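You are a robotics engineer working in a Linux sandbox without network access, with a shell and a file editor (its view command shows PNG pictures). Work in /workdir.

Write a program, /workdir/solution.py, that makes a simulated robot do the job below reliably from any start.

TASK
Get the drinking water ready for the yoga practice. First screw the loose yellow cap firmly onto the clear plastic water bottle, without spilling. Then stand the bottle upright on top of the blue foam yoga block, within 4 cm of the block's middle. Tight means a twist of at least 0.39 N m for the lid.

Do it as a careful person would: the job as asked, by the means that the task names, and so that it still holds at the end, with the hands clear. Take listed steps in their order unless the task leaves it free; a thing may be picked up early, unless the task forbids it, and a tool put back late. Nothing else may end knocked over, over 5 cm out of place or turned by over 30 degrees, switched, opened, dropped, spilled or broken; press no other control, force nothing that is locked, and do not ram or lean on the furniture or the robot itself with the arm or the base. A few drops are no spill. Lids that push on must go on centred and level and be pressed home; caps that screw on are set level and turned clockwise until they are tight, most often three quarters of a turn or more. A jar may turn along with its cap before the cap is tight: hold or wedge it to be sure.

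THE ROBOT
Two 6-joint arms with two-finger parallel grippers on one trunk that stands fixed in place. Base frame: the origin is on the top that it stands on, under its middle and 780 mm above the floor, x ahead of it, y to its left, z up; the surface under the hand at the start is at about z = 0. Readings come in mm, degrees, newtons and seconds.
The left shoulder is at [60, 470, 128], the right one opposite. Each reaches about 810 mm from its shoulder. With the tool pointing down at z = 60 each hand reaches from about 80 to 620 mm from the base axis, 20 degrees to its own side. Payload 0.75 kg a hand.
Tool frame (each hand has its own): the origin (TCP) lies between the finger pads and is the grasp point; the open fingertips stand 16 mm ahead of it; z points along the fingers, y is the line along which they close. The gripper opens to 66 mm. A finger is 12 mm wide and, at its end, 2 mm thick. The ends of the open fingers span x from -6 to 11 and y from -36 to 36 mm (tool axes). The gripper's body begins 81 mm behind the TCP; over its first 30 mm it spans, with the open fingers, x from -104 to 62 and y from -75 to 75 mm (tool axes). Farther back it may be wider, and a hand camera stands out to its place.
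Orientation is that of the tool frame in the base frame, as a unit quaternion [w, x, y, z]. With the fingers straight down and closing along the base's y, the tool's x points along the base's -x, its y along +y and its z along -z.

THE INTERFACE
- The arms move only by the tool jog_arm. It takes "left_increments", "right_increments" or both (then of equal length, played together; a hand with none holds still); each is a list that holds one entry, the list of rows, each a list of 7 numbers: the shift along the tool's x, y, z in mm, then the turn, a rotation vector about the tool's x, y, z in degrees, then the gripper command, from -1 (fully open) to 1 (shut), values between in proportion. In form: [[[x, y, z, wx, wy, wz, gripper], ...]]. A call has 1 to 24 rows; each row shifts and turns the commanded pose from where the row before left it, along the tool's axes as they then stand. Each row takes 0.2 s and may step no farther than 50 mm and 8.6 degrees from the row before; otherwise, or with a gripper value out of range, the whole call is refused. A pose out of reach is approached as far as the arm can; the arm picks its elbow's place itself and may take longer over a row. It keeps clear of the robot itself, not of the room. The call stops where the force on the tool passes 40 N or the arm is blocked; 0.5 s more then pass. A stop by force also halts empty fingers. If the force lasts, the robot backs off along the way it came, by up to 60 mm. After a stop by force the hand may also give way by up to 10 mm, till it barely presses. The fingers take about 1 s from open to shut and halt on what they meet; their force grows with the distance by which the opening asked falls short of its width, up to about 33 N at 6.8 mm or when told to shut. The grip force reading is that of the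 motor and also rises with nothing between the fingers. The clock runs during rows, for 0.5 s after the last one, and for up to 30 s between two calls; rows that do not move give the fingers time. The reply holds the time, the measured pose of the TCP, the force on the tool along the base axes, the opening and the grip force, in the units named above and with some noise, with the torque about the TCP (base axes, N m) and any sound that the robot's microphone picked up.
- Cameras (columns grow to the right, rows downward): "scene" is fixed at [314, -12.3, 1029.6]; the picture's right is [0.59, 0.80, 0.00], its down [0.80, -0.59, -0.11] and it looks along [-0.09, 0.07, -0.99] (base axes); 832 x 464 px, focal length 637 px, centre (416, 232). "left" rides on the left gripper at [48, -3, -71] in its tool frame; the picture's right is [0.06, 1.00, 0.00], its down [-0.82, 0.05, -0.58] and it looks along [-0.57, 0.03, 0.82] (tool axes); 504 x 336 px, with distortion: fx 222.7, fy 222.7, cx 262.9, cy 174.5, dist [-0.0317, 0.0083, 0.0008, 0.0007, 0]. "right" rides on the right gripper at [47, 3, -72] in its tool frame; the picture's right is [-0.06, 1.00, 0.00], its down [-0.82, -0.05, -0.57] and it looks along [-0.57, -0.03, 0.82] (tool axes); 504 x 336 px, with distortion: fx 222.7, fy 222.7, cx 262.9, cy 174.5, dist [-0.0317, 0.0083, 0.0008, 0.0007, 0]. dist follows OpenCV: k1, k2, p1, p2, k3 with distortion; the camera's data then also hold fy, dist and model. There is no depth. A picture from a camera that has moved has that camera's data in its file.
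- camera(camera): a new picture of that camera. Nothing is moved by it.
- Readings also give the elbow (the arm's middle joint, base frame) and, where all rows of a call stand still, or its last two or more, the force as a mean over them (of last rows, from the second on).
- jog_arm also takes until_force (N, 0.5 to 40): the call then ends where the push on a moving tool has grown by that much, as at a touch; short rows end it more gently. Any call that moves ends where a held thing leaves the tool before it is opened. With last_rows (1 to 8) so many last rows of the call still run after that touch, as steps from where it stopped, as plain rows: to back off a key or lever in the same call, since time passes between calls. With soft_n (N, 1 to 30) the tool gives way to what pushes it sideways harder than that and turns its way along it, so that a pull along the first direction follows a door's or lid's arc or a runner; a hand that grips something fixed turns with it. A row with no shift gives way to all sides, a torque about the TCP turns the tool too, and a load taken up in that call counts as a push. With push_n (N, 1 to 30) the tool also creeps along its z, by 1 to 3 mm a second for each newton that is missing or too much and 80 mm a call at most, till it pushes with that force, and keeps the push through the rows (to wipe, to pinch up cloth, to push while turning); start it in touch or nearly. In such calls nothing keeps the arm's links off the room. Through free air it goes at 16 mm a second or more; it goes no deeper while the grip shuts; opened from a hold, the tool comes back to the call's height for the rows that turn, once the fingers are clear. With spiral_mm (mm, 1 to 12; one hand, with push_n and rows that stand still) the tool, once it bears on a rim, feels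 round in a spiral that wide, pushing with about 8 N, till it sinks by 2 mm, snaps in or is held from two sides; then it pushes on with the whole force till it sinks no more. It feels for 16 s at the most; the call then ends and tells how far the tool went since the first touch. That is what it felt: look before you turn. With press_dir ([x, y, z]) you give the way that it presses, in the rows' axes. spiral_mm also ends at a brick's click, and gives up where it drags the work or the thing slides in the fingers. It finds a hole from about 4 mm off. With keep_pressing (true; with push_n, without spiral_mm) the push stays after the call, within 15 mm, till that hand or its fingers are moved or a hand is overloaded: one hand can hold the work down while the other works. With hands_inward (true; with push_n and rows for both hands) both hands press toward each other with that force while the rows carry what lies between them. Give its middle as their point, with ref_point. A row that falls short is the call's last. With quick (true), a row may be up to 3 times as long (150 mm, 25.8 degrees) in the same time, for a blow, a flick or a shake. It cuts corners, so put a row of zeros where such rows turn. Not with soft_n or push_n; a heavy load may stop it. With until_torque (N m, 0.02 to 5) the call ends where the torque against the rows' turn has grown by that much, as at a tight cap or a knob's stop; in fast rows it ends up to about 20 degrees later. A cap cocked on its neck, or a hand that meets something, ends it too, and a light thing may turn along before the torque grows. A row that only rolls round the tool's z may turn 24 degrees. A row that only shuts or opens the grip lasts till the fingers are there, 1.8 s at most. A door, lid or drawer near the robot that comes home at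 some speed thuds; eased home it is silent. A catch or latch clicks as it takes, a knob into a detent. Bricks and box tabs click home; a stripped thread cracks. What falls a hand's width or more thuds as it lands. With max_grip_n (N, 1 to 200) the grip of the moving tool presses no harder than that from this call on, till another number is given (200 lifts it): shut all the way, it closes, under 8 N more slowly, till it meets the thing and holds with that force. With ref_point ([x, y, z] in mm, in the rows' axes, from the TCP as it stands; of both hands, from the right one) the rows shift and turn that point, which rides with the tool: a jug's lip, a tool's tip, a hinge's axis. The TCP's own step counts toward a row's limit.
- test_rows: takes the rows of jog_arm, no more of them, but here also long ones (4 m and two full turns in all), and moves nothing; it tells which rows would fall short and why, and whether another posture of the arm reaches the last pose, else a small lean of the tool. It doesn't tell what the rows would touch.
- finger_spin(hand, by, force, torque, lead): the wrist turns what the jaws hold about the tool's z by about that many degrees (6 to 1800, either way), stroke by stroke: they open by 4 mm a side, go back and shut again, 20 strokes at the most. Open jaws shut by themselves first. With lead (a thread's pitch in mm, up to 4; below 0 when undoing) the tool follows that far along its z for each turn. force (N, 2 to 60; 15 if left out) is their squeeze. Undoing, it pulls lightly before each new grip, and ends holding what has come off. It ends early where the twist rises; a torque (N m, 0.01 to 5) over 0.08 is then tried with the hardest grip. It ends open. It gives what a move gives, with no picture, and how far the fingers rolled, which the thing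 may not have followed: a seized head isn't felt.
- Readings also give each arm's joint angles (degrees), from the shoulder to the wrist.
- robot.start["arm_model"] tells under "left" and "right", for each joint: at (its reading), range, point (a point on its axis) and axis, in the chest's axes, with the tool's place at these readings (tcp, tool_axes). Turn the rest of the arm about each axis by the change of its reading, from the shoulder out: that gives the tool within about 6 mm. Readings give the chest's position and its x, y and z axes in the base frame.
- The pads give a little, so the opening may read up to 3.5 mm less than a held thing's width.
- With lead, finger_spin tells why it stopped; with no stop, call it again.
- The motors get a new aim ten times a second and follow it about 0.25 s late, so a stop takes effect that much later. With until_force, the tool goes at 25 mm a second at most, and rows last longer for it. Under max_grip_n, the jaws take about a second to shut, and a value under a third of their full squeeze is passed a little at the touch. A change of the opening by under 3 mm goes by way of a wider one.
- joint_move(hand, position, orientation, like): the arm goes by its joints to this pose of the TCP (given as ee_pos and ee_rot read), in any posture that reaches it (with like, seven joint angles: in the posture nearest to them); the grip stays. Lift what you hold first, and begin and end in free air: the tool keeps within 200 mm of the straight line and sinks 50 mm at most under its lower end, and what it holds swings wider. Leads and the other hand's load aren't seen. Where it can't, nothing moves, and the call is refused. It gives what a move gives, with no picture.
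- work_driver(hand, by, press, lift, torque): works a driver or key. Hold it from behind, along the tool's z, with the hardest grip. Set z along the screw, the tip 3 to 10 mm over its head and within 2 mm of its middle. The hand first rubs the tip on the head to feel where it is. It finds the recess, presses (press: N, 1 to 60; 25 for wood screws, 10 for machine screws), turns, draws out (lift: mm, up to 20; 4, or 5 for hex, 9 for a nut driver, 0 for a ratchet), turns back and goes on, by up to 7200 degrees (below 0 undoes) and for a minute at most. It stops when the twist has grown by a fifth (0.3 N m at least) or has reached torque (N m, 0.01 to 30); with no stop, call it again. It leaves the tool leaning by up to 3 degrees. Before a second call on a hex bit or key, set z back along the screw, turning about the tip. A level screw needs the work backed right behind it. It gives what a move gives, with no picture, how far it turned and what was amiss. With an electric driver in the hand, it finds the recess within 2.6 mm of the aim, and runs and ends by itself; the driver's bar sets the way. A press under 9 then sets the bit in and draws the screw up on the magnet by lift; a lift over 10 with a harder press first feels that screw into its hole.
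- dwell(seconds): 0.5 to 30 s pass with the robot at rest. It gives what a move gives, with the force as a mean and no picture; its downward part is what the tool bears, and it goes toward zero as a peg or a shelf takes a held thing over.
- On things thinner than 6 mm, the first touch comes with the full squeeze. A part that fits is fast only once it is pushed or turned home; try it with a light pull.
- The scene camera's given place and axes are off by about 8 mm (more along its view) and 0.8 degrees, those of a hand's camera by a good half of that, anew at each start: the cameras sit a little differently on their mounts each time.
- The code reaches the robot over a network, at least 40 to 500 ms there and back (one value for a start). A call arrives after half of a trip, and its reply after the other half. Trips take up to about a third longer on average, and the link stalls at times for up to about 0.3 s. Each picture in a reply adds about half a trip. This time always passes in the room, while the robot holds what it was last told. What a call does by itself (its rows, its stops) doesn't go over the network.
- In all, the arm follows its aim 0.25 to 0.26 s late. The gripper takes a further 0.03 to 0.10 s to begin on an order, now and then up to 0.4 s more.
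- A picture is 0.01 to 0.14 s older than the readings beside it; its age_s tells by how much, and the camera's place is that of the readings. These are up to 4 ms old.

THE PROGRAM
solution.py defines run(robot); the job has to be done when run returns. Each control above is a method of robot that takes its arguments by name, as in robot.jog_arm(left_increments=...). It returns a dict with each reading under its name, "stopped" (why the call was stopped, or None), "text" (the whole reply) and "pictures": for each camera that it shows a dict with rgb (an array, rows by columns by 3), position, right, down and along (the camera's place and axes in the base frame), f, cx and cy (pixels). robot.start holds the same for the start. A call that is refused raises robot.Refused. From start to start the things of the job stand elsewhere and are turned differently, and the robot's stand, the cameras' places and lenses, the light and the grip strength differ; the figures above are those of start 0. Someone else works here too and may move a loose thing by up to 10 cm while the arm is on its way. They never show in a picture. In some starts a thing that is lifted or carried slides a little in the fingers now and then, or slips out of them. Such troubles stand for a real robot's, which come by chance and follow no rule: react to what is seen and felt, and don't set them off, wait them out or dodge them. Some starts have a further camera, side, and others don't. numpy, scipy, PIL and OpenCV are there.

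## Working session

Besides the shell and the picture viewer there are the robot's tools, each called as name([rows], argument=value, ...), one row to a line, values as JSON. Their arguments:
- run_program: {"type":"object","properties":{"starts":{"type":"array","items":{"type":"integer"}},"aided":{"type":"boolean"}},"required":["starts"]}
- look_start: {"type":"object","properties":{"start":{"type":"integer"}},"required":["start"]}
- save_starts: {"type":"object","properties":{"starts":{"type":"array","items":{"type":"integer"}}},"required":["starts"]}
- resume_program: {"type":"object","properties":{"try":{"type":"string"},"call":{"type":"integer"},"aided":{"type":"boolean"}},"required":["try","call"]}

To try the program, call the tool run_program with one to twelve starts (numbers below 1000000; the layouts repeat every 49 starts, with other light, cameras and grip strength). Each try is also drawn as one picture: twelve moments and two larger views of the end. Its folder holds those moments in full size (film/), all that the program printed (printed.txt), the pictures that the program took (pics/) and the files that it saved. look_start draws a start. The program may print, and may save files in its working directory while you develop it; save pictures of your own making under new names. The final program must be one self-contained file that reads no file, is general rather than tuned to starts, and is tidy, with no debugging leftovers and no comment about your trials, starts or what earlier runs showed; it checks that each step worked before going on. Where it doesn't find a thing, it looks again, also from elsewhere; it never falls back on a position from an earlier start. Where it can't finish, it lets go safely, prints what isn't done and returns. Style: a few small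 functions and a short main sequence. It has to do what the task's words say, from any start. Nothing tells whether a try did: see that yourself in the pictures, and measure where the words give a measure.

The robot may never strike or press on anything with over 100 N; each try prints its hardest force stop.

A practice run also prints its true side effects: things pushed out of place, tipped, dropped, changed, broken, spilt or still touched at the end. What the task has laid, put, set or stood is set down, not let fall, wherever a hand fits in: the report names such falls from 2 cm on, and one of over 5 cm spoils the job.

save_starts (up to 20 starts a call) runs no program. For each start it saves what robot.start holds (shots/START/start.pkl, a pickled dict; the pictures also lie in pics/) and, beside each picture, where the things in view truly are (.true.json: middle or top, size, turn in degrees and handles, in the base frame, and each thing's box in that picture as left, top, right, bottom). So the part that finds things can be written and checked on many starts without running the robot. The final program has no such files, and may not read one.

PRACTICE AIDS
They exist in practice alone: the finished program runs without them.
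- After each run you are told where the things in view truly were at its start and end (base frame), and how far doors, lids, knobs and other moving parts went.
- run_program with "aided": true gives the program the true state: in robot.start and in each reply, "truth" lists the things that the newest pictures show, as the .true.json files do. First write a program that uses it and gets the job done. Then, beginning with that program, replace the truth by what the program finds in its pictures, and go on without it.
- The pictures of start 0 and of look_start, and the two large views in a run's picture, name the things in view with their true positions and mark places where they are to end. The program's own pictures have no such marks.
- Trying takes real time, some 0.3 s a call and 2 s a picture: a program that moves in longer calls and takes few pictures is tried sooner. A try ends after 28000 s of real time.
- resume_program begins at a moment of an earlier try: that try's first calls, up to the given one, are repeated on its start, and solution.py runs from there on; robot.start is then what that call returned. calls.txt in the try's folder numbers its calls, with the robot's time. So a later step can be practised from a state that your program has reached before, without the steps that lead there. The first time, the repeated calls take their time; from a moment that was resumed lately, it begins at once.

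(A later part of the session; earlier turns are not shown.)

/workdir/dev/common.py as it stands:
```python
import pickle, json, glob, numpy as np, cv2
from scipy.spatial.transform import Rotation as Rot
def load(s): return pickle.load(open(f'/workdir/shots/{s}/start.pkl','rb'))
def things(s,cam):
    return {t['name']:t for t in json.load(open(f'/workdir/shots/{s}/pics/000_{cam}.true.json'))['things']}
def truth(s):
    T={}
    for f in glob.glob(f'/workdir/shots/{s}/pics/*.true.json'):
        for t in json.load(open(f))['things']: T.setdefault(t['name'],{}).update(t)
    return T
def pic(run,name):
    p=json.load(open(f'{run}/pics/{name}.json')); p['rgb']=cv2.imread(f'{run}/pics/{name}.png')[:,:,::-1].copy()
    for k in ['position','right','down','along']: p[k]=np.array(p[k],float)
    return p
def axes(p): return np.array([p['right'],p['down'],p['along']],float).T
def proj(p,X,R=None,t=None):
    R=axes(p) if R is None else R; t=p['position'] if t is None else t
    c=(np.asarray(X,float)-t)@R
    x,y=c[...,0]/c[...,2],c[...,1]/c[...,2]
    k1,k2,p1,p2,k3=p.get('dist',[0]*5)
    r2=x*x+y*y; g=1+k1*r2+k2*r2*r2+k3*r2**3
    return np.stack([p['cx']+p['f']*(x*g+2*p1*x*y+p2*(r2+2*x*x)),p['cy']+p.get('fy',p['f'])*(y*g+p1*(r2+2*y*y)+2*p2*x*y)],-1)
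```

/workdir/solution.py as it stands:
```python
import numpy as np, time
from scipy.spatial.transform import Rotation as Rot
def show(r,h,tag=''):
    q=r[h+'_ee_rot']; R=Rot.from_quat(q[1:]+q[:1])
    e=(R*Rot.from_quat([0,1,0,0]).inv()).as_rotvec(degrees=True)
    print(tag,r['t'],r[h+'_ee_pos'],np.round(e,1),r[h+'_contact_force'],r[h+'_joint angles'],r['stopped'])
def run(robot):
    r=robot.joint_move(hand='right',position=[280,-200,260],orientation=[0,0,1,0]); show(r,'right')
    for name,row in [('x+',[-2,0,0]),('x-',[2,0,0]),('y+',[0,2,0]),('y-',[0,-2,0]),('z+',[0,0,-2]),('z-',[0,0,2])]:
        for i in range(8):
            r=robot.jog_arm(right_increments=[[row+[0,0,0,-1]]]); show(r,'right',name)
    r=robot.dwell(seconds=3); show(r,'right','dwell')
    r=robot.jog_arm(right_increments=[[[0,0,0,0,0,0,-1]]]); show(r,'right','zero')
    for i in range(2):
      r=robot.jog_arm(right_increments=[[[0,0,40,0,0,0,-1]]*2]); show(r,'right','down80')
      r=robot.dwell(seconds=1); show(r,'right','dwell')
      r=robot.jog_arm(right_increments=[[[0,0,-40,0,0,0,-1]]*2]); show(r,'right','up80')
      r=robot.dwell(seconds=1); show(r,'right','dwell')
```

run_program(starts=[0], aided=true)

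```text
start 0: the program ran to its end; ended at 63 s after 59 calls; force stops 0; side effects: none; picture: runs/005_start0/film.png
truly, at the start (base frame, mm): water bottle middle [303.0, -24.0, 107.0], turned 123.0 degrees; foam yoga block middle [409.0, 196.0, 38.0], turned -73.0 degrees; lid middle [280.0, -150.0, 7.0], turned -90.0 degrees
truly, at the end (base frame, mm): water bottle middle [303.0, -24.0, 107.0], turned 123.0 degrees; foam yoga block middle [409.0, 196.0, 38.0], turned -73.0 degrees; lid middle [280.0, -150.0, 7.0], turned -90.0 degrees; flaxseed eye pillow middle [276.0, -525.0, 12.0]; cork yoga block middle [470.0, -550.0, 38.0], turned -2.0 degrees
, 0.0, 96.9, 51.2] None
z+ 36.3 [281.3, -197.6, 256.1] [-1.7  1.3 -0.2] [-2.8, -1.1, -8.5] [50.9, 0.0, 0.0, 84.7, 0.0, 97.5, 51.0] None
z+ 37.2 [280.8, -198.2, 258.3] [-1.7  1.4 -0.2] [-1.1, -0.5, -8.2] [50.9, 0.0, 0.0, 84.3, 0.0, 97.9, 51.0] None
z+ 38.2 [280.8, -198.1, 259.5] [-1.7  1.4 -0.2] [-1.5, -2.1, -9.2] [50.9, 0.0, 0.0, 84.1, 0.0, 98.1, 51.0] None
z+ 39.1 [280.8, -198.4, 263.6] [-1.6  1.3 -0.2] [-2.7, -1.6, -8.7] [50.9, 0.0, 0.0, 83.3, 0.0, 98.8, 51.0] None
z- 40.0 [280.9, -198.5, 264.0] [-1.5  1.1 -0.2] [0.1, 1.3, -2.7] [50.9, -0.1, 0.0, 83.3, 0.0, 98.8, 51.0] None
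z- 41.0 [281.8, -197.3, 263.9] [-1.1  1.  -0.2] [6.5, 9.3, 7.3] [50.9, -0.1, 0.0, 83.3, 0.0, 98.4, 51.0] None
z- 41.9 [281.5, -197.4, 260.9] [-1.3  1.1 -0.2] [8.2, 10.5, 7.9] [50.9, -0.1, 0.0, 83.9, 0.0, 98.0, 51.0] None
z- 42.9 [281.8, -197.3, 259.4] [-1.4  1.  -0.2] [7.5, 9.6, 7.5] [50.9, -0.1, 0.0, 84.2, 0.0, 97.6, 51.0] None
z- 43.8 [282.1, -196.9, 257.1] [-1.4  1.  -0.2] [7.7, 9.0, 7.4] [50.9, -0.1, 0.0, 84.7, 0.0, 97.1, 51.0] None
z- 44.7 [282.0, -197.1, 255.0] [-1.3  1.1 -0.2] [7.8, 9.8, 7.3] [50.9, -0.1, 0.0, 85.1, 0.0, 96.8, 51.0] None
z- 45.7 [281.9, -197.2, 252.1] [-1.4  1.1 -0.2] [7.8, 11.9, 7.4] [50.9, -0.2, 0.0, 85.6, 0.0, 96.3, 51.0] None
z- 46.6 [281.9, -197.6, 249.5] [-1.4  1.3 -0.2] [9.1, 10.6, 7.2] [50.9, -0.2, 0.0, 86.2, 0.0, 95.9, 51.0] None
dwell 50.3 [281.6, -197.9, 249.2] [-1.4  1.3 -0.2] [6.4, 9.2, 5.4] [50.9, -0.3, 0.0, 86.3, 0.0, 95.8, 51.0] None
zero 51.3 [281.5, -198.0, 249.2] [-1.4  1.3 -0.2] [6.9, 8.0, 4.4] [50.9, -0.3, 0.0, 86.3, 0.0, 95.8, 51.0] None
down80 52.4 [281.5, -199.3, 174.1] [-0.7  0.6 -0.2] [2.3, 6.3, 5.8] [50.7, -0.3, 0.0, 100.8, 0.0, 80.5, 50.8] None
dwell 54.1 [281.7, -199.5, 172.5] [-0.7  0.5 -0.2] [3.7, 5.2, 5.4] [50.7, -0.3, 0.0, 101.1, 0.0, 80.1, 50.8] None
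up80 55.3 [282.3, -198.3, 244.4] [-1.4  1.1 -0.2] [-3.0, -3.3, -7.0] [50.7, -0.3, 0.0, 87.3, 0.0, 94.8, 50.8] None
dwell 57.0 [282.5, -198.2, 246.2] [-1.3  1.1 -0.2] [-3.2, -2.6, -7.4] [50.7, -0.3, 0.0, 87.0, 0.0, 95.1, 50.8] None
down80 58.1 [284.0, -199.8, 178.9] [-0.6  0.5 -0.1] [3.0, 5.2, 5.8] [50.3, -0.3, 0.0, 99.9, 0.0, 81.3, 50.4] None
dwell 59.9 [283.8, -200.2, 177.4] [-0.7  0.5 -0.2] [2.8, 3.6, 5.5] [50.3, -0.3, 0.0, 100.1, 0.0, 81.1, 50.4] None
up80 61.0 [282.7, -200.4, 246.5] [-1.7  1.3 -0.2] [-0.7, -1.9, -7.4] [50.4, -0.4, 0.0, 87.0, 0.0, 95.5, 50.6] None
dwell 62.7 [282.7, -200.0, 248.9] [-1.5  1.1 -0.2] [-0.3, -0.7, -7.1] [50.4, -0.4, 0.0, 86.6, 0.0, 95.8, 50.6] None
```

```bash
cd /workdir; cat $(ls -d runs/* | tail -1)/printed.txt | cut -c1-150
```

```text
 1.7 [281.9, -195.8, 248.7] [-1.6  1.3 -0.2] [10.4, 13.5, 6.6] [51.0, 0.2, 0.0, 85.8, 0.1, 96.1, 51.2] None
x+ 2.6 [283.0, -197.2, 248.1] [-1.7  1.4 -0.2] [4.2, 7.2, 1.6] [50.7, 0.2, 0.0, 86.0, 0.1, 96.0, 50.8] None
x+ 3.6 [283.7, -197.7, 248.1] [-1.6  1.3 -0.2] [7.0, 9.6, 5.6] [50.6, 0.2, 0.0, 86.0, 0.1, 95.9, 50.7] None
x+ 4.5 [284.5, -198.3, 248.2] [-1.6  1.3 -0.1] [-2.7, -1.5, -7.3] [50.4, 0.1, 0.0, 86.0, 0.0, 95.9, 50.5] None
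x+ 5.4 [286.6, -199.0, 249.9] [-1.3  1.1 -0.1] [-4.9, -3.5, -7.3] [50.1, 0.1, 0.0, 85.8, 0.0, 95.9, 50.2] None
x+ 6.4 [288.3, -199.7, 250.9] [-1.3  1.  -0.2] [-6.2, -5.1, -8.8] [49.8, 0.1, 0.0, 85.6, 0.0, 95.9, 49.9] None
x+ 7.3 [290.8, -199.5, 253.8] [-0.8  0.7 -0.2] [-7.6, -8.6, -9.0] [49.5, 0.1, 0.0, 85.0, 0.0, 95.9, 49.6] None
x+ 8.2 [292.3, -200.1, 254.7] [-0.6  0.6 -0.2] [-10.3, -9.6, -8.5] [49.3, 0.1, 0.0, 84.8, 0.0, 96.0, 49.4] None
x+ 9.2 [294.2, -201.0, 255.9] [-0.5  0.3 -0.2] [-10.0, -10.5, -10.1] [49.0, 0.1, 0.0, 84.6, 0.0, 96.0, 49.1] None
x- 10.1 [294.6, -201.0, 256.1] [-0.5  0.3 -0.2] [-5.4, -5.8, -4.4] [48.9, 0.2, 0.0, 84.5, 0.0, 96.0, 49.0] None
x- 11.0 [293.9, -200.2, 256.2] [-0.5  0.3 -0.2] [-0.7, -2.2, -0.7] [49.1, 0.2, 0.0, 84.5, 0.0, 96.0, 49.2] None
x- 12.0 [292.3, -198.8, 256.1] [-0.5  0.3 -0.2] [2.6, 2.4, 4.0] [49.4, 0.2, 0.0, 84.5, 0.0, 96.0, 49.5] None
x- 12.9 [290.1, -198.5, 254.2] [-0.8  0.6 -0.2] [6.7, 5.1, 6.7] [49.7, 0.2, 0.0, 84.8, 0.0, 96.0, 49.8] None
x- 13.8 [289.4, -197.9, 254.1] [-0.8  0.7 -0.2] [5.8, 6.1, 6.2] [49.8, 0.2, 0.0, 84.9, 0.0, 96.0, 50.0] None
x- 14.8 [287.0, -198.0, 251.6] [-1.1  1.  -0.2] [8.1, 8.8, 7.6] [50.1, 0.2, 0.0, 85.3, 0.0, 96.0, 50.2] None
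x- 15.7 [285.3, -197.2, 250.6] [-1.3  1.1 -0.2] [9.5, 10.9, 6.0] [50.4, 0.2, 0.0, 85.5, 0.0, 96.0, 50.6] None
x- 16.6 [283.4, -197.4, 248.6] [-1.6  1.3 -0.2] [11.2, 12.0, 7.3] [50.7, 0.2, 0.0, 85.9, 0.0, 96.0, 50.8] None
y+ 17.6 [281.9, -196.3, 248.3] [-1.6  1.3 -0.2] [6.2, 6.4, 0.8] [51.0, 0.1, 0.0, 86.0, 0.0, 96.0, 51.1] None
y+ 18.5 [280.8, -195.7, 248.6] [-1.6  1.3 -0.2] [1.1, -1.7, -5.9] [51.2, 0.1, 0.0, 86.0, 0.0, 95.9, 51.3] None
y+ 19.4 [279.9, -194.7, 248.7] [-1.6  1.1 -0.2] [-2.2, -4.4, -6.5] [51.3, 0.1, 0.0, 86.0, 0.0, 95.9, 51.5] None
y+ 20.4 [279.9, -192.9, 251.4] [-1.1  1.  -0.2] [-4.2, -6.4, -7.5] [51.5, 0.1, 0.0, 85.5, 0.0, 95.9, 51.7] None
y+ 21.3 [279.7, -191.5, 252.8] [-1.   0.8 -0.2] [-6.1, -9.4, -8.2] [51.7, 0.1, 0.0, 85.2, 0.0, 95.9, 51.8] None
y+ 22.3 [279.7, -189.7, 255.0] [-0.6  0.5 -0.2] [-6.7, -11.5, -9.6] [51.9, 0.1, 0.0, 84.8, 0.0, 95.9, 52.0] None
y+ 23.2 [279.6, -188.4, 255.8] [-0.5  0.3 -0.2] [-8.5, -11.2, -8.7] [52.1, 0.2, 0.0, 84.5, 0.0, 96.0, 52.2] None
y+ 24.1 [280.1, -186.0, 255.5] [-0.5  0.3 -0.2] [-7.2, -11.4, -9.1] [52.2, 0.6, 0.0, 84.1, 0.0, 96.0, 52.3] None
y- 25.1 [280.1, -185.9, 255.6] [-0.5  0.3 -0.2] [-1.6, -2.0, -0.9] [52.2, 0.6, 0.0, 84.0, 0.0, 96.0, 52.3] None
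y- 26.0 [280.0, -186.1, 255.2] [-0.6  0.3 -0.2] [3.3, 6.8, 6.5] [52.2, 0.6, 0.0, 84.1, 0.0, 96.0, 52.3] None
y- 26.9 [280.2, -187.3, 254.2] [-0.7  0.5 -0.1] [5.5, 7.1, 6.2] [52.1, 0.6, 0.0, 84.3, 0.0, 96.0, 52.2] None
y- 27.9 [281.3, -189.1, 252.7] [-0.9  0.7 -0.1] [6.0, 8.8, 6.4] [51.8, 0.6, 0.0, 84.6, 0.0, 96.0, 51.9] None
y- 28.8 [280.9, -190.8, 250.2] [-1.3  1.  -0.2] [6.8, 10.4, 7.2] [51.6, 0.6, 0.0, 85.1, 0.0, 96.0, 51.7] None
y- 29.8 [281.3, -191.8, 249.4] [-1.4  1.1 -0.2] [8.3, 13.7, 6.7] [51.5, 0.6, 0.0, 85.3, 0.0, 96.0, 51.6] None
y- 30.7 [280.5, -194.5, 247.9] [-1.7  1.3 -0.2] [7.6, 11.7, 6.6] [51.3, 0.3, 0.0, 85.9, 0.0, 95.9, 51.4] None
y- 31.6 [281.5, -195.7, 247.8] [-1.7  1.3 -0.2] [10.7, 14.5, 7.5] [51.1, 0.2, 0.0, 86.0, 0.0, 95.9, 51.2] None
z+ 32.6 [281.4, -196.0, 248.0] [-1.6  1.3 -0.2] [2.8, 4.1, -3.2] [51.1, 0.1, 0.0, 86.1, 0.0, 95.9, 51.2] None
z+ 33.5 [280.9, -196.6, 248.3] [-1.8  1.4 -0.2] [2.3, 5.0, -3.9] [51.1, 0.1, 0.0, 86.1, 0.0, 96.1, 51.2] None
z+ 34.4 [280.4, -197.3, 248.9] [-1.9  1.5 -0.1] [0.1, 1.4, -7.8] [51.1, 0.1, 0.0, 86.0, 0.0, 96.4, 51.2] None
z+ 35.4 [280.1, -197.5, 252.1] [-1.9  1.5 -0.1] [-1.1, 0.2, -8.1] [51.1, 0.0, 0.0, 85.5, 0.0, 96.9, 51.2] None
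z+ 36.3 [281.3, -197.6, 256.1] [-1.7  1.3 -0.2] [-2.8, -1.1, -8.5] [50.9, 0.0, 0.0, 84.7, 0.0, 97.5, 51.0] None
z+ 37.2 [280.8, -198.2, 258.3] [-1.7  1.4 -0.2] [-1.1, -0.5, -8.2] [50.9, 0.0, 0.0, 84.3, 0.0, 97.9, 51.0] None
z+ 38.2 [280.8, -198.1, 259.5] [-1.7  1.4 -0.2] [-1.5, -2.1, -9.2] [50.9, 0.0, 0.0, 84.1, 0.0, 98.1, 51.0] None
z+ 39.1 [280.8, -198.4, 263.6] [-1.6  1.3 -0.2] [-2.7, -1.6, -8.7] [50.9, 0.0, 0.0, 83.3, 0.0, 98.8, 51.0] None
z- 40.0 [280.9, -198.5, 264.0] [-1.5  1.1 -0.2] [0.1, 1.3, -2.7] [50.9, -0.1, 0.0, 83.3, 0.0, 98.8, 51.0] None
z- 41.0 [281.8, -197.3, 263.9] [-1.1  1.  -0.2] [6.5, 9.3, 7.3] [50.9, -0.1, 0.0, 83.3, 0.0, 98.4, 51.0] None
z- 41.9 [281.5, -197.4, 260.9] [-1.3  1.1 -0.2] [8.2, 10.5, 7.9] [50.9, -0.1, 0.0, 83.9, 0.0, 98.0, 51.0] None
z- 42.9 [281.8, -197.3, 259.4] [-1.4  1.  -0.2] [7.5, 9.6, 7.5] [50.9, -0.1, 0.0, 84.2, 0.0, 97.6, 51.0] None
z- 43.8 [282.1, -196.9, 257.1] [-1.4  1.  -0.2] [7.7, 9.0, 7.4] [50.9, -0.1, 0.0, 84.7, 0.0, 97.1, 51.0] None
z- 44.7 [282.0, -197.1, 255.0] [-1.3  1.1 -0.2] [7.8, 9.8, 7.3] [50.9, -0.1, 0.0, 85.1, 0.0, 96.8, 51.0] None
z- 45.7 [281.9, -197.2, 252.1] [-1.4  1.1 -0.2] [7.8, 11.9, 7.4] [50.9, -0.2, 0.0, 85.6, 0.0, 96.3, 51.0] None
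z- 46.6 [281.9, -197.6, 249.5] [-1.4  1.3 -0.2] [9.1, 10.6, 7.2] [50.9, -0.2, 0.0, 86.2, 0.0, 95.9, 51.0] None
dwell 50.3 [281.6, -197.9, 249.2] [-1.4  1.3 -0.2] [6.4, 9.2, 5.4] [50.9, -0.3, 0.0, 86.3, 0.0, 95.8, 51.0] None
zero 51.3 [281.5, -198.0, 249.2] [-1.4  1.3 -0.2] [6.9, 8.0, 4.4] [50.9, -0.3, 0.0, 86.3, 0.0, 95.8, 51.0] None
down80 52.4 [281.5, -199.3, 174.1] [-0.7  0.6 -0.2] [2.3, 6.3, 5.8] [50.7, -0.3, 0.0, 100.8, 0.0, 80.5, 50.8] None
dwell 54.1 [281.7, -199.5, 172.5] [-0.7  0.5 -0.2] [3.7, 5.2, 5.4] [50.7, -0.3, 0.0, 101.1, 0.0, 80.1, 50.8] None
up80 55.3 [282.3, -198.3, 244.4] [-1.4  1.1 -0.2] [-3.0, -3.3, -7.0] [50.7, -0.3, 0.0, 87.3, 0.0, 94.8, 50.8] None
dwell 57.0 [282.5, -198.2, 246.2] [-1.3  1.1 -0.2] [-3.2, -2.6, -7.4] [50.7, -0.3, 0.0, 87.0, 0.0, 95.1, 50.8] None
down80 58.1 [284.0, -199.8, 178.9] [-0.6  0.5 -0.1] [3.0, 5.2, 5.8] [50.3, -0.3, 0.0, 99.9, 0.0, 81.3, 50.4] None
dwell 59.9 [283.8, -200.2, 177.4] [-0.7  0.5 -0.2] [2.8, 3.6, 5.5] [50.3, -0.3, 0.0, 100.1, 0.0, 81.1, 50.4] None
up80 61.0 [282.7, -200.4, 246.5] [-1.7  1.3 -0.2] [-0.7, -1.9, -7.4] [50.4, -0.4, 0.0, 87.0, 0.0, 95.5, 50.6] None
dwell 62.7 [282.7, -200.0, 248.9] [-1.5  1.1 -0.2] [-0.3, -0.7, -7.1] [50.4, -0.4, 0.0, 86.6, 0.0, 95.8, 50.6] None
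```

```bash
cd /workdir; cat > dev/lib0.py <<'E'
import numpy as np, cv2, time
from scipy.spatial.transform import Rotation as Rot
np.set_printoptions(precision=1,suppress=True,linewidth=200)
SH={'left':np.array([60.,470,128]),'right':np.array([60.,-470,128])}
def rz(a): return Rot.from_euler('z',a,degrees=True).as_matrix()
def tool(yaw,pitch):
    "yaw: heading; pitch: 90 = straight down, 0 = level"
    return rz(yaw)@Rot.from_euler('y',90+pitch,degrees=True).as_matrix()
def heading(h,p): d=np.array(p[:2])-SH[h][:2]; return np.degrees(np.arctan2(d[1],d[0]))
def rv(R): return Rot.from_matrix(R).as_rotvec(degrees=True)
class Bot:
    def __init__(s,robot):
        s.robot=robot; s.r=robot.start; s.grip={'left':-1,'right':-1}; s.truth={}; s.note(robot.start)
    def note(s,r):
        if 'left_ee_pos' in r: s.r=r
        for t in r.get('truth') or []: s.truth[t['name']]=t
        return r
    def pos(s,h): return np.array(s.r[h+'_ee_pos'])
    def rot(s,h): q=s.r[h+'_ee_rot']; return Rot.from_quat(list(q[1:])+list(q[:1])).as_matrix()
    def jog(s,h,rows,**k):
        return s.note(s.robot.jog_arm(**{h+'_increments':[[[float(x) for x in r] for r in rows]]},**k))
    def step(s,h,d,w=np.zeros(3),mm=30,deg=7,hold=1,**k):
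        R=s.rot(h); n=int(max(1,np.ceil(np.linalg.norm(d)/mm),np.ceil(np.linalg.norm(w)/deg))); rows=[]
        dR=Rot.from_rotvec(np.array(w)/n,degrees=True).as_matrix()
        for i in range(n):
            rows.append([*(R.T@np.array(d)/n),*(R.T@np.array(w)/n),s.grip[h]]); R=dR@R
        rows+=[[0]*6+[s.grip[h]]]*hold
        for i in range(0,len(rows),24):
            r=s.jog(h,rows[i:i+24],**k)
            if r['stopped']: print('STOP',r['stopped']); break
        return r
    def goto(s,h,p,R=None,tol=1.5,tries=5,**k):
        R=s.rot(h) if R is None else R
        for i in range(tries):
            d=np.array(p)-s.pos(h); w=rv(R@s.rot(h).T)
            if np.linalg.norm(d)<tol and np.linalg.norm(w)<max(1,tol/2): break
            r=s.step(h,d,w,**k)
            for key in r:
                if 'reach' in key: print(key,r[key])
            if r['stopped']: break
        s.show(h,f'goto{i}')
    def show(s,h,tag=''):
        print(tag,h,s.r['t'],s.pos(h),'z',np.degrees(s.rot(h)[:,2]),'F',s.r[h+'_contact_force'],'M',s.r[h+'_moment'],'w',s.r[h+'_width'],s.r[h+'_finger_force'],'q',s.r[h+'_joint angles'])
    def look(s,c): return s.note(s.robot.camera(camera=c))['pictures'][c]
    def fingers(s,h,g,**k):
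        s.grip[h]=g; return s.jog(h,[[0]*6+[g]]*2,**k)
    def tell(s,tag=''):
        print(tag,[(k[:5],t['centre'],t.get('yaw'),t.get('tilt')) for k,t in s.truth.items() if k in('lid','water bottle')])
E
cat > dev/e1.py <<'E'
def run(robot):
    b=Bot(robot); B=np.array(b.truth['water bottle']['centre']); C=np.array(b.truth['lid']['centre'])
    b.goto('left',[300,330,320],tool(0,90),tol=10)
    b.goto('right',[280,-330,320],tool(0,90),tol=10); b.look('scene')
    hd=heading('right',C)
    for z in [250,150,80,45]:
        b.goto('right',[C[0],C[1],z],tool(hd,90)); b.look('right')
    b.goto('right',[C[0],C[1],280],tool(hd,90),tol=5)
    hd=heading('right',B)
    for z in [280,250]:
        b.goto('right',[B[0],B[1],z],tool(hd,90)); b.look('right')
    b.goto('right',[280,-300,300],tool(0,90),tol=10)
    hd=heading('left',B); u=rz(hd)[:,0]
    b.goto('left',np.r_[B[:2],260]-150*u,tool(hd,0),tol=5)
    for d in [150,100,65]:
        b.goto('left',np.r_[B[:2],175]-d*u,tool(hd,0)); b.look('left'); 
    b.look('scene')
E
cat > dev/last.sh <<'E'
#!/bin/bash
ls -d /workdir/runs/* | tail -${1:-1}
E
chmod +x dev/last.sh
cat > dev/mont.py <<'E'
import sys,cv2,glob,numpy as np,os
out,cols,scale=sys.argv[1],int(sys.argv[2]),float(sys.argv[3]); ims=[]
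W,H=int(504*scale),int(336*scale)
for f in sys.argv[4:]:
    im=cv2.imread(f); k=min(W/im.shape[1],H/im.shape[0]); im=cv2.resize(im,None,fx=k,fy=k,interpolation=cv2.INTER_AREA if k<1 else cv2.INTER_CUBIC)
    c=np.zeros((H,W,3),np.uint8); c[:im.shape[0],:im.shape[1]]=im[:H,:W]
    tag=os.path.basename(f)[:-4]
    if 'start' in f: tag=f.split('start')[-1].split('/')[0]+':'+tag
    cv2.putText(c,tag,(3,H-6),0,0.5,(0,255,0),1); ims.append(c)
while len(ims)%cols: ims.append(np.zeros_like(ims[0]))
cv2.imwrite(out,np.vstack([np.hstack(ims[i:i+cols]) for i in range(0,len(ims),cols)]))
E
cat dev/lib0.py dev/e1.py > solution.py
```

```text
(no output)
```

run_program(starts=[8], aided=true)

```text
start 8: the program ran to its end; ended at 54 s after 47 calls; force stops 0; side effects: none; picture: runs/006_start8/film.png
truly, at the start (base frame, mm): water bottle middle [269.0, -6.0, 107.0], turned -155.0 degrees; foam yoga block middle [177.0, 223.0, 38.0], turned 171.0 degrees; lid middle [280.0, -150.0, 7.0], turned -90.0 degrees
truly, at the end (base frame, mm): water bottle middle [269.0, -6.0, 107.0], turned -155.0 degrees; foam yoga block middle [177.0, 223.0, 38.0], turned 171.0 degrees; lid middle [280.0, -150.0, 7.0], turned -90.0 degrees; flaxseed eye pillow middle [276.0, -525.0, 12.0]; cork yoga block middle [470.0, -550.0, 38.0], turned -2.0 degrees
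at its end (1 is at the shoulder); short by 25.0 mm and 2.0 degrees)
left hand out of reach, approached as far as the arm can row 1 (row 1: joint 4, 6 at its end (1 is at the shoulder); short by 17.0 mm and 2.0 degrees)
left hand out of reach, approached as far as the arm can row 1 (row 1: joint 4, 6 at its end (1 is at the shoulder); short by 14.0 mm and 2.0 degrees)
left hand out of reach, approached as far as the arm can row 1 (row 1: joint 4, 6 at its end (1 is at the shoulder); short by 9.0 mm and 2.0 degrees)
goto4 left 43.5 [204.3 129.8 182.1] z [ 24.  -52.   -0.3] F [0.7, -1.2, 8.5] M [0.36, 0.18, 0.0] w 66.0 0.0 q [68.9, -10.2, 0.0, 156.9, -175.7, 56.4, 175.8]
left hand out of reach, approached as far as the arm can row 1 (row 1: joint 4, 6 at its end (1 is at the shoulder); short by 9.0 mm and 1.0 degrees)
left hand out of reach, approached as far as the arm can row 1 (row 1: joint 4, 6 at its end (1 is at the shoulder); short by 10.0 mm and 1.0 degrees)
left hand out of reach, approached as far as the arm can row 1 (row 1: joint 4, 6 at its end (1 is at the shoulder); short by 19.0 mm and 3.0 degrees)
left hand out of reach, approached as far as the arm can row 1 (row 1: joint 4, 6 at its end (1 is at the shoulder); short by 16.0 mm and 3.0 degrees)
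left hand out of reach, approached as far as the arm can row 1 (row 1: joint 4, 6 at its end (1 is at the shoulder); short by 9.0 mm and 2.0 degrees)
goto4 left 48.6 [221.   89.9 174.8] z [ 24.2 -51.9  -0.5] F [-3.6, 7.6, 5.5] M [0.44, 0.14, -0.09] w 66.0 0.0 q [68.9, -1.4, 0.0, 148.9, -175.3, 57.0, 175.4]
left hand out of reach, approached as far as the arm can row 1 (row 1: joint 4, 6 at its end (1 is at the shoulder); short by 11.0 mm and 1.0 degrees)
left hand out of reach, approached as far as the arm can row 1 (row 1: joint 4, 6 at its end (1 is at the shoulder); short by 8.0 mm and 1.0 degrees)
left hand out of reach, approached as far as the arm can row 1 (row 1: joint 4, 6 at its end (1 is at the shoulder); short by 19.0 mm and 2.0 degrees)
left hand out of reach, approached as far as the arm can row 1 (row 1: joint 4, 6 at its end (1 is at the shoulder); short by 14.0 mm and 2.0 degrees)
left hand out of reach, approached as far as the arm can row 1 (row 1: joint 4, 6 at its end (1 is at the shoulder); short by 11.0 mm and 2.0 degrees)
goto4 left 53.6 [234.4  60.5 176.2] z [ 24.3 -51.9  -0. ] F [-5.0, 8.5, 2.6] M [-0.26, -0.11, 0.1] w 66.0 0.0 q [68.6, 3.2, 0.0, 142.5, -175.5, 55.7, 175.5]
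```

```bash
cd /workdir; R=$(dev/last.sh); python3 dev/mont.py dev/m.png 3 1.1 $(ls $R/pics/*.png | grep -v 000_) $R/pics/000_side.png
```

```text
(no output)
```

View /workdir/dev/m.png

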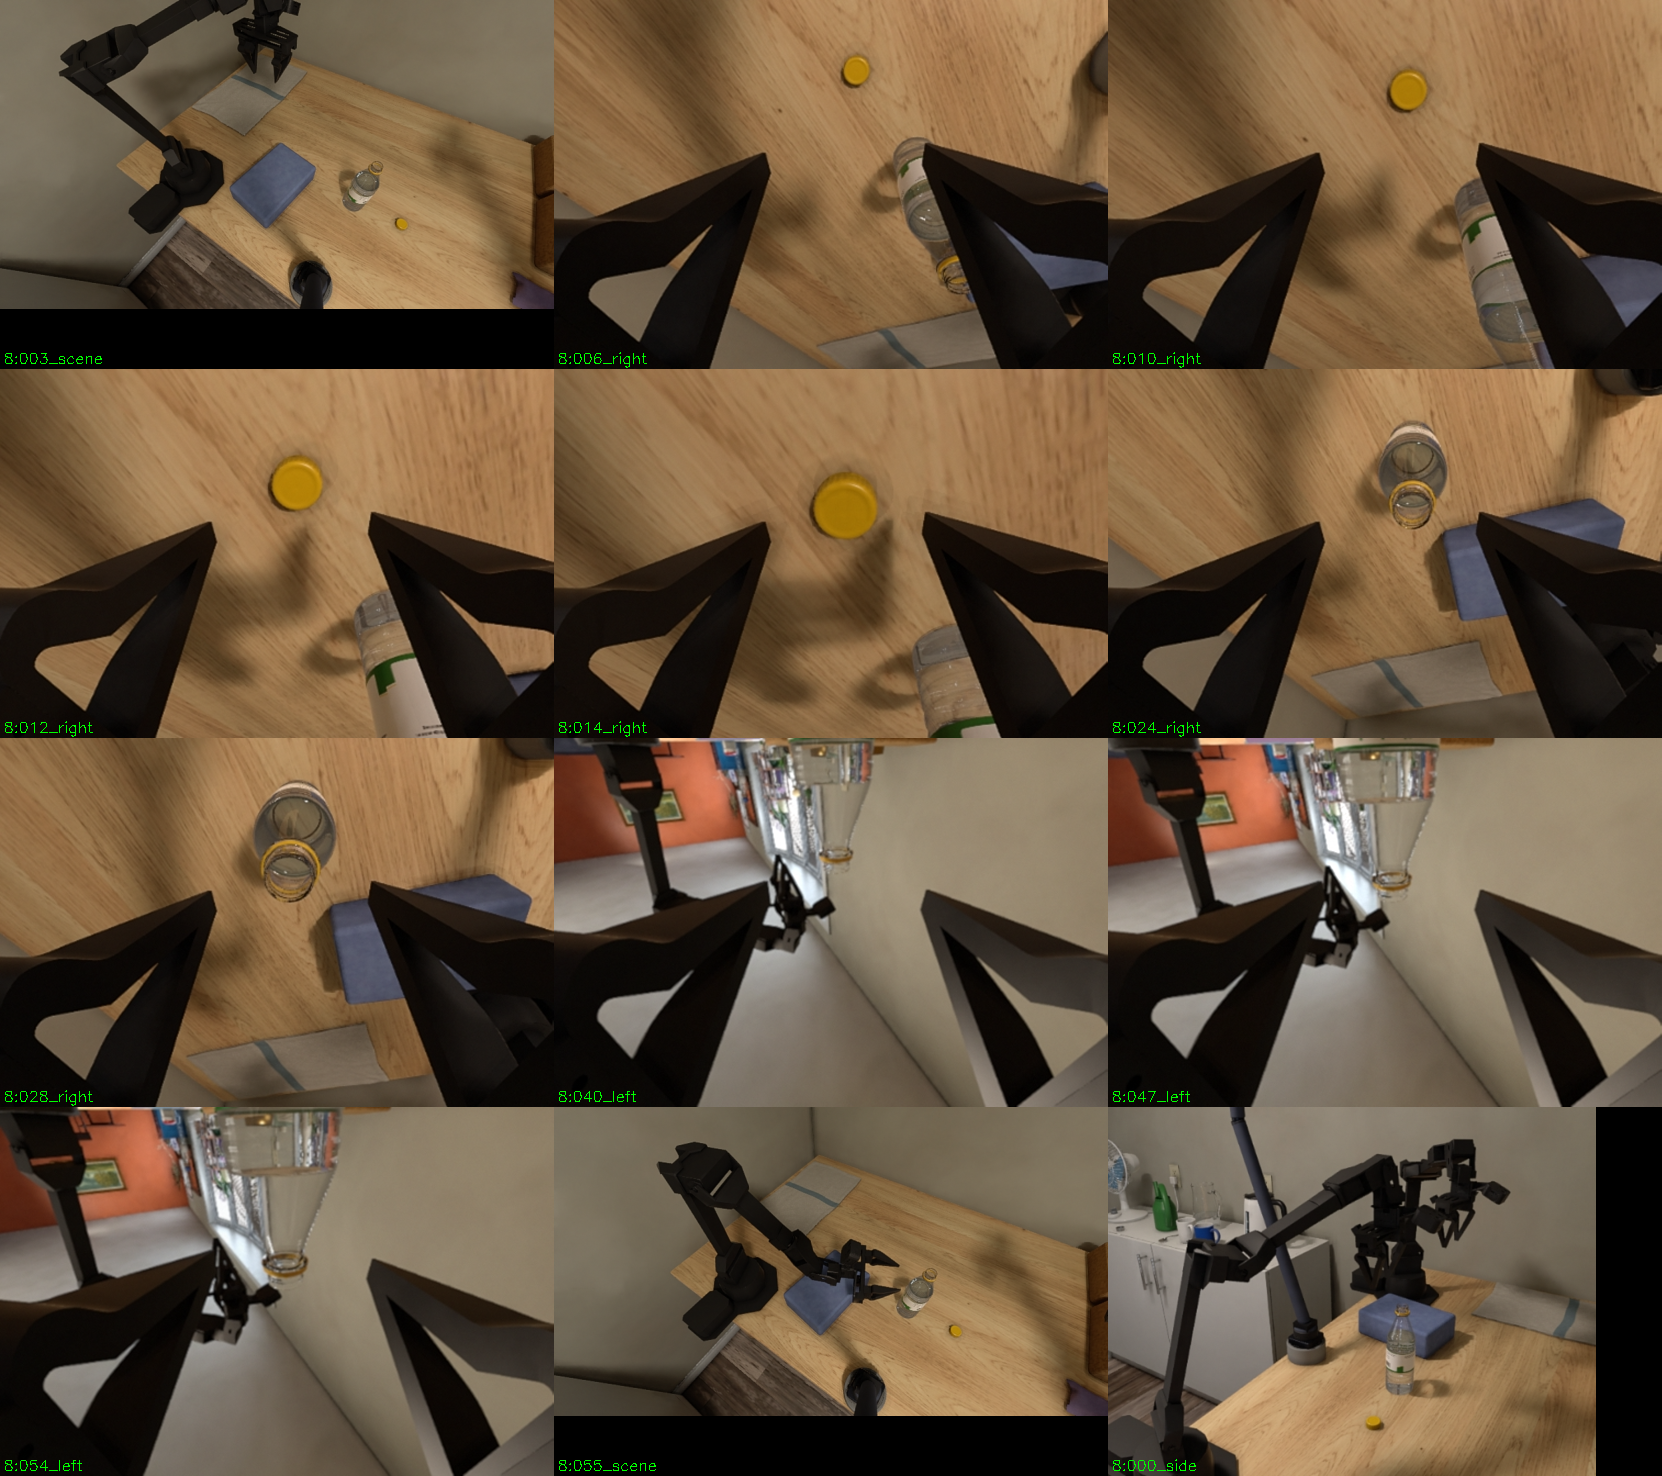

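```bash
cd /workdir; R=$(dev/last.sh); grep goto $R/printed.txt | cut -c1-200; python3 - <<E
import cv2,numpy as np
a=cv2.imread('$R/pics/028_right.png')[30:170,200:340]; b=cv2.imread('$R/pics/054_left.png')[0:170,180:330]; c=cv2.imread('$R/pics/000_side.png')[220:370,305:390]
ims=[cv2.resize(x,None,fx=k,fy=k,interpolation=cv2.INTER_CUBIC) for x,k in((a,5),(b,5),(c,5))]
H=max(i.shape[0] for i in ims)
cv2.imwrite('dev/m.png',np.hstack([cv2.copyMakeBorder(i,0,H-i.shape[0],0,0,0) for i in ims]))
E
```

```text
goto1 left 2.1 [301.5 328.3 317.9] z [ -0.6   0.2 -57.3] F [9.7, -7.4, 8.2] M [0.28, 0.29, 0.05] w 66.0 0.1 q [30.3, -12.3, 0.0, 86.1, 0.2, 106.9, 30.5]
goto1 right 4.7 [ 282.1 -330.   317.8] z [ -0.6   0.1 -57.3] F [8.5, 6.0, 8.0] M [-0.18, 0.0, -0.04] w 65.8 0.0 q [31.9, -15.7, 0.0, 89.3, 0.4, 106.9, 32.2]
goto2 right 8.7 [ 279.6 -149.8  250.7] z [  0.3   0.  -57.3] F [-7.8, -10.0, -7.3] M [-0.21, 0.28, -0.07] w 65.8 0.0 q [55.7, 5.8, 0.0, 78.5, -0.2, 95.7, 0.2]
goto2 right 12.0 [ 280.1 -149.7  149.1] z [  0.1  -0.1 -57.3] F [1.1, 2.5, 4.8] M [-0.32, 0.13, -0.01] w 65.8 0.0 q [55.5, 7.2, 0.0, 96.1, -0.1, 76.7, -0.1]
goto1 right 13.9 [ 280.2 -150.    81.4] z [  0.1   0.1 -57.3] F [0.4, 1.3, 5.6] M [-0.28, 0.13, 0.0] w 65.8 0.0 q [55.5, 11.4, 0.0, 104.1, -0.1, 64.5, -0.1]
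goto1 right 15.8 [ 279.4 -149.5   45. ] z [ -0.3   0.1 -57.3] F [0.3, 1.7, 5.3] M [-0.34, 0.08, 0.08] w 65.8 0.1 q [55.5, 14.8, 0.0, 107.1, 0.3, 58.2, -0.4]
goto2 right 20.1 [ 280.6 -149.3  275.5] z [ -0.3  -0.4 -57.3] F [-1.9, -4.1, -7.6] M [0.28, -0.17, -0.02] w 65.8 0.1 q [55.5, 7.1, 0.0, 71.9, 0.0, 101.4, -0.1]
goto4 right 25.8 [268.6 -23.9 284.6] z [  0.6   0.6 -57.3] F [-1.8, -3.7, 1.1] M [-0.02, -0.07, -0.08] w 65.8 0.1 q [65.0, 42.2, 0.0, 12.3, -0.3, 124.7, 0.2]
goto2 right 28.7 [268.1  -5.7 250. ] z [ -0.1  -0.2 -57.3] F [8.8, 21.7, 8.6] M [-0.28, 0.09, -0.02] w 65.8 0.1 q [65.9, 40.7, 0.0, 22.9, 0.0, 116.6, -0.2]
goto1 right 32.0 [ 280.3 -303.1  303.6] z [  0.5   1.8 -57.3] F [8.3, 7.1, 6.7] M [0.1, -0.32, -0.04] w 65.8 0.1 q [36.3, -15.0, 0.0, 91.5, 1.3, 102.2, 36.2]
goto3 left 38.4 [209.1 134.4 261.2] z [ 24.1 -52.   -1.5] F [-0.1, 1.4, 8.0] M [0.37, 0.22, 0.01] w 66.0 0.0 q [67.3, -28.4, 0.0, 149.2, -175.5, 29.3, 175.6]
goto4 left 43.5 [204.3 129.8 182.1] z [ 24.  -52.   -0.3] F [0.7, -1.2, 8.5] M [0.36, 0.18, 0.0] w 66.0 0.0 q [68.9, -10.2, 0.0, 156.9, -175.7, 56.4, 175.8]
goto4 left 48.6 [221.   89.9 174.8] z [ 24.2 -51.9  -0.5] F [-3.6, 7.6, 5.5] M [0.44, 0.14, -0.09] w 66.0 0.0 q [68.9, -1.4, 0.0, 148.9, -175.3, 57.0, 175.4]
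goto4 left 53.6 [234.4  60.5 176.2] z [ 24.3 -51.9  -0. ] F [-5.0, 8.5, 2.6] M [-0.26, -0.11, 0.1] w 66.0 0.0 q [68.6, 3.2, 0.0, 142.5, -175.5, 55.7, 175.5]
```

View /workdir/dev/m.png

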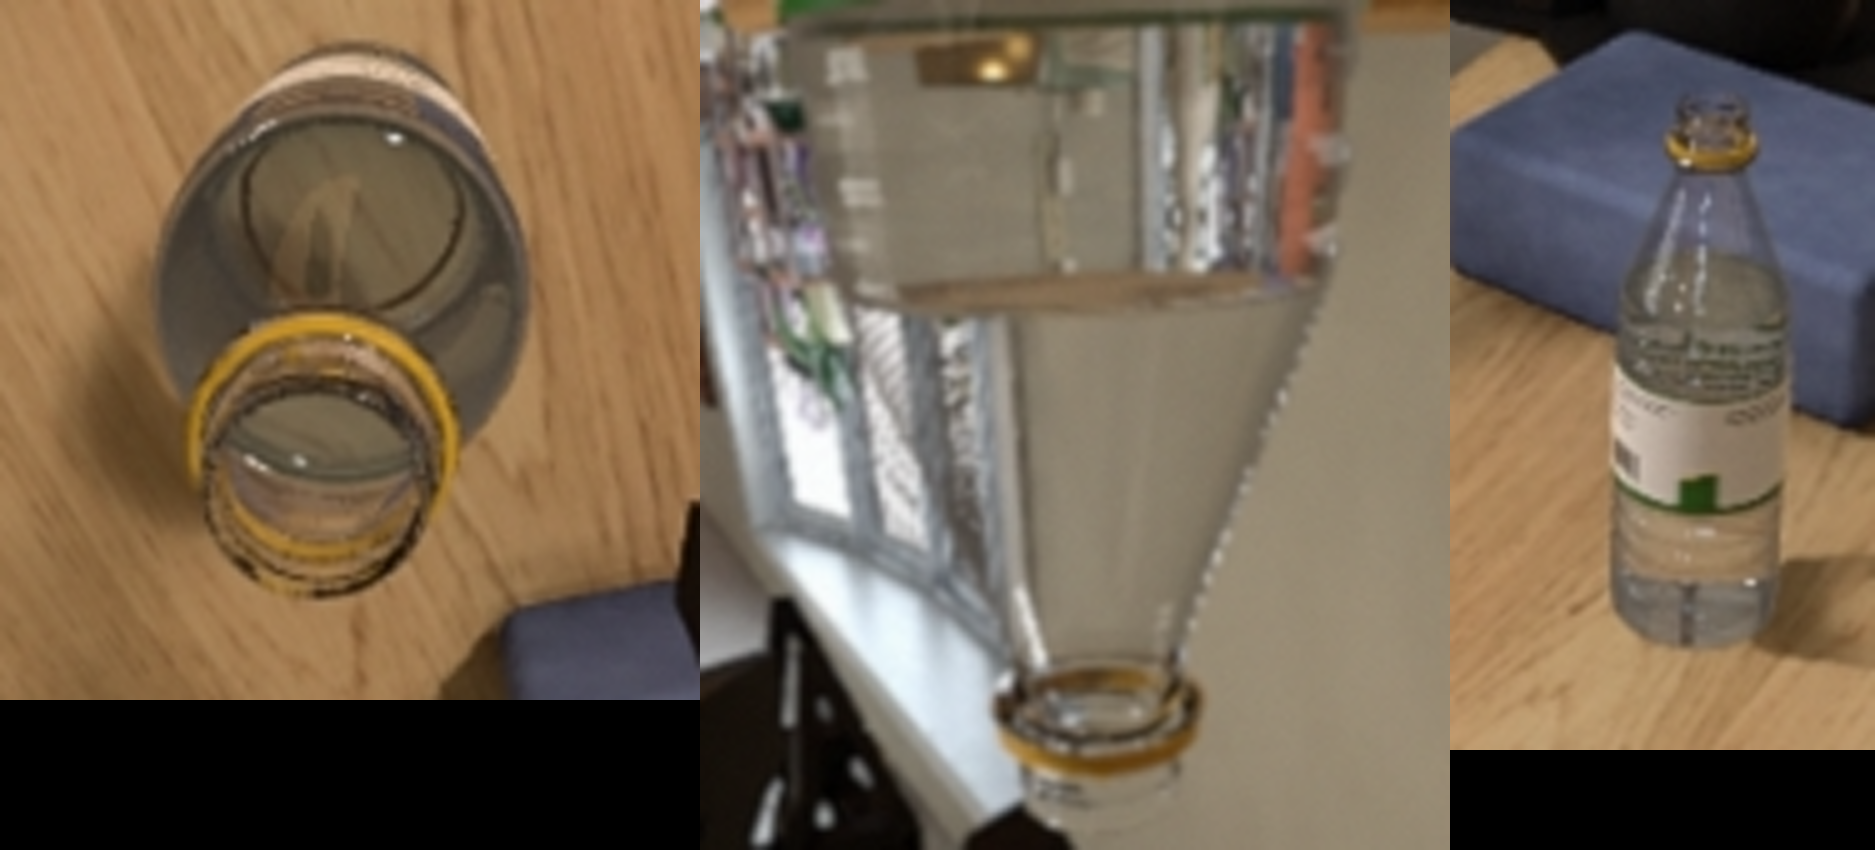

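```bash
cd /workdir/dev; cat > col.py <<'E'
from common import *
np.set_printoptions(precision=2,suppress=True,linewidth=200)
ims=[]
for s in range(0,40):
    d=load(s); out=f'{s:2d}'
    for cam in ['scene','right']:
        p=d['pictures'][cam]; im=p['rgb'].astype(float); T=things(s,cam)
        ch=lambda c:f'({c[1]:3.0f} r{c[0]/c[1]:.2f} b{c[2]/c[1]:.2f})'
        w=(im[...,0]>1.15*im[...,1])&(im[...,1]>1.2*im[...,2])&(im[...,1]>60)
        out+=f' {cam[0]} wood'+ch(np.median(im[w],0))
        for n in ['lid','foam yoga block']:
            if n in T and 'box' in T[n]:
                b=T[n]['box']; x,y=(b[0]+b[2])//2,(b[1]+b[3])//2
                if 2<x<im.shape[1]-2 and 2<y<im.shape[0]-2:
                    out+=f' {n[:3]}'+ch(im[y-1:y+2,x-1:x+2].reshape(-1,3).mean(0)); continue
            out+=' '*21
    if s%3==0: print(out)
# bottle profile from a side view
p=load(8)['pictures']['side']; B=np.array([269,-6,0.]); v=B-p['position']; v[2]=0; v/=np.linalg.norm(v); u=np.array([v[1],-v[0],0])
xs,zs=np.meshgrid(np.arange(-60,60,.25),np.arange(240,-30,-.25))
uv=proj(p,B+xs[...,None]*u+zs[...,None]*np.array([0,0,1.])).astype(np.float32)
a=cv2.remap(p['rgb'][:,:,::-1],uv[...,0],uv[...,1],cv2.INTER_CUBIC)
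p=pic('../runs/006_start8','054_left'); v=B-p['position']; v[2]=0; v/=np.linalg.norm(v); u=np.array([v[1],-v[0],0])
uv=proj(p,B+xs[...,None]*u+zs[...,None]*np.array([0,0,1.])).astype(np.float32)
b=cv2.remap(p['rgb'][:,:,::-1],uv[...,0],uv[...,1],cv2.INTER_CUBIC)
for im in(a,b):
  for z in range(0,240,10): cv2.line(im,(0,(240-z)*4),(25,(240-z)*4),(0,255,0),1); cv2.putText(im,str(z),(28,(240-z)*4+4),0,.4,(0,255,0),1)
  for x in range(-60,60,10): cv2.line(im,((x+60)*4,0),((x+60)*4,20),(0,255,0),1)
cv2.imwrite('m.png',np.hstack([a,b]))
E
python3 col.py
```

```text
 0 s wood(109 r1.28 b0.65)                      foa( 90 r0.95 b1.24) r wood(112 r1.33 b0.67) lid(132 r1.39 b0.08) foa( 76 r0.96 b1.23)
 3 s wood(122 r1.33 b0.75) lid(159 r1.36 b0.15) foa(100 r0.98 b1.24) r wood(116 r1.31 b0.67) lid(137 r1.37 b0.10) foa( 78 r0.99 b1.19)
 6 s wood(108 r1.35 b0.68)                      foa( 14 r1.23 b0.83) r wood(118 r1.28 b0.68) lid(135 r1.34 b0.12) foa( 90 r0.92 b1.25)
 9 s wood(134 r1.25 b0.66)                      foa( 93 r0.92 b1.22) r wood(130 r1.26 b0.67)                                          
12 s wood(107 r1.35 b0.68) lid(144 r1.40 b0.12) foa( 89 r0.99 b1.19) r wood(104 r1.31 b0.69) lid(139 r1.41 b0.13) foa( 83 r1.02 b1.19)
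15 s wood(133 r1.23 b0.68) lid(161 r1.27 b0.10) foa(104 r0.91 b1.26) r wood(118 r1.31 b0.65) lid(140 r1.37 b0.09) foa( 93 r0.96 b1.19)
18 s wood( 95 r1.28 b0.77) lid(129 r1.40 b0.27) foa( 78 r0.99 b1.20) r wood(110 r1.29 b0.66) lid(131 r1.36 b0.12) foa( 81 r0.96 b1.26)
21 s wood( 98 r1.30 b0.72) lid(128 r1.40 b0.09) foa( 78 r0.99 b1.23) r wood(112 r1.33 b0.68) lid(138 r1.37 b0.11) foa( 93 r0.99 b1.19)
24 s wood(119 r1.28 b0.65)                      foa(100 r0.94 b1.19) r wood(122 r1.30 b0.64) lid(138 r1.35 b0.10) foa( 84 r0.97 b1.20)
27 s wood(113 r1.32 b0.66) lid(144 r1.34 b0.23) foa( 18 r1.21 b0.82) r wood(126 r1.29 b0.67) lid(141 r1.35 b0.11) foa( 89 r0.96 b1.26)
30 s wood(109 r1.31 b0.66) lid(131 r1.37 b0.08) foa( 81 r0.96 b1.25) r wood(107 r1.28 b0.65) lid(117 r1.36 b0.06) foa( 86 r0.96 b1.23)
33 s wood(105 r1.24 b0.73) lid(141 r1.45 b0.08) foa( 70 r1.05 b1.18) r wood(110 r1.33 b0.69) lid(133 r1.41 b0.12) foa( 87 r1.01 b1.21)
36 s wood(100 r1.22 b0.71) lid( 69 r1.38 b0.32) foa( 69 r0.98 b1.21) r wood(115 r1.29 b0.64) lid(137 r1.34 b0.11)                     
39 s wood(117 r1.29 b0.65) lid(141 r1.34 b0.09) foa( 85 r0.95 b1.20) r wood(115 r1.32 b0.67) lid(136 r1.39 b0.10) foa( 83 r0.99 b1.22)
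```

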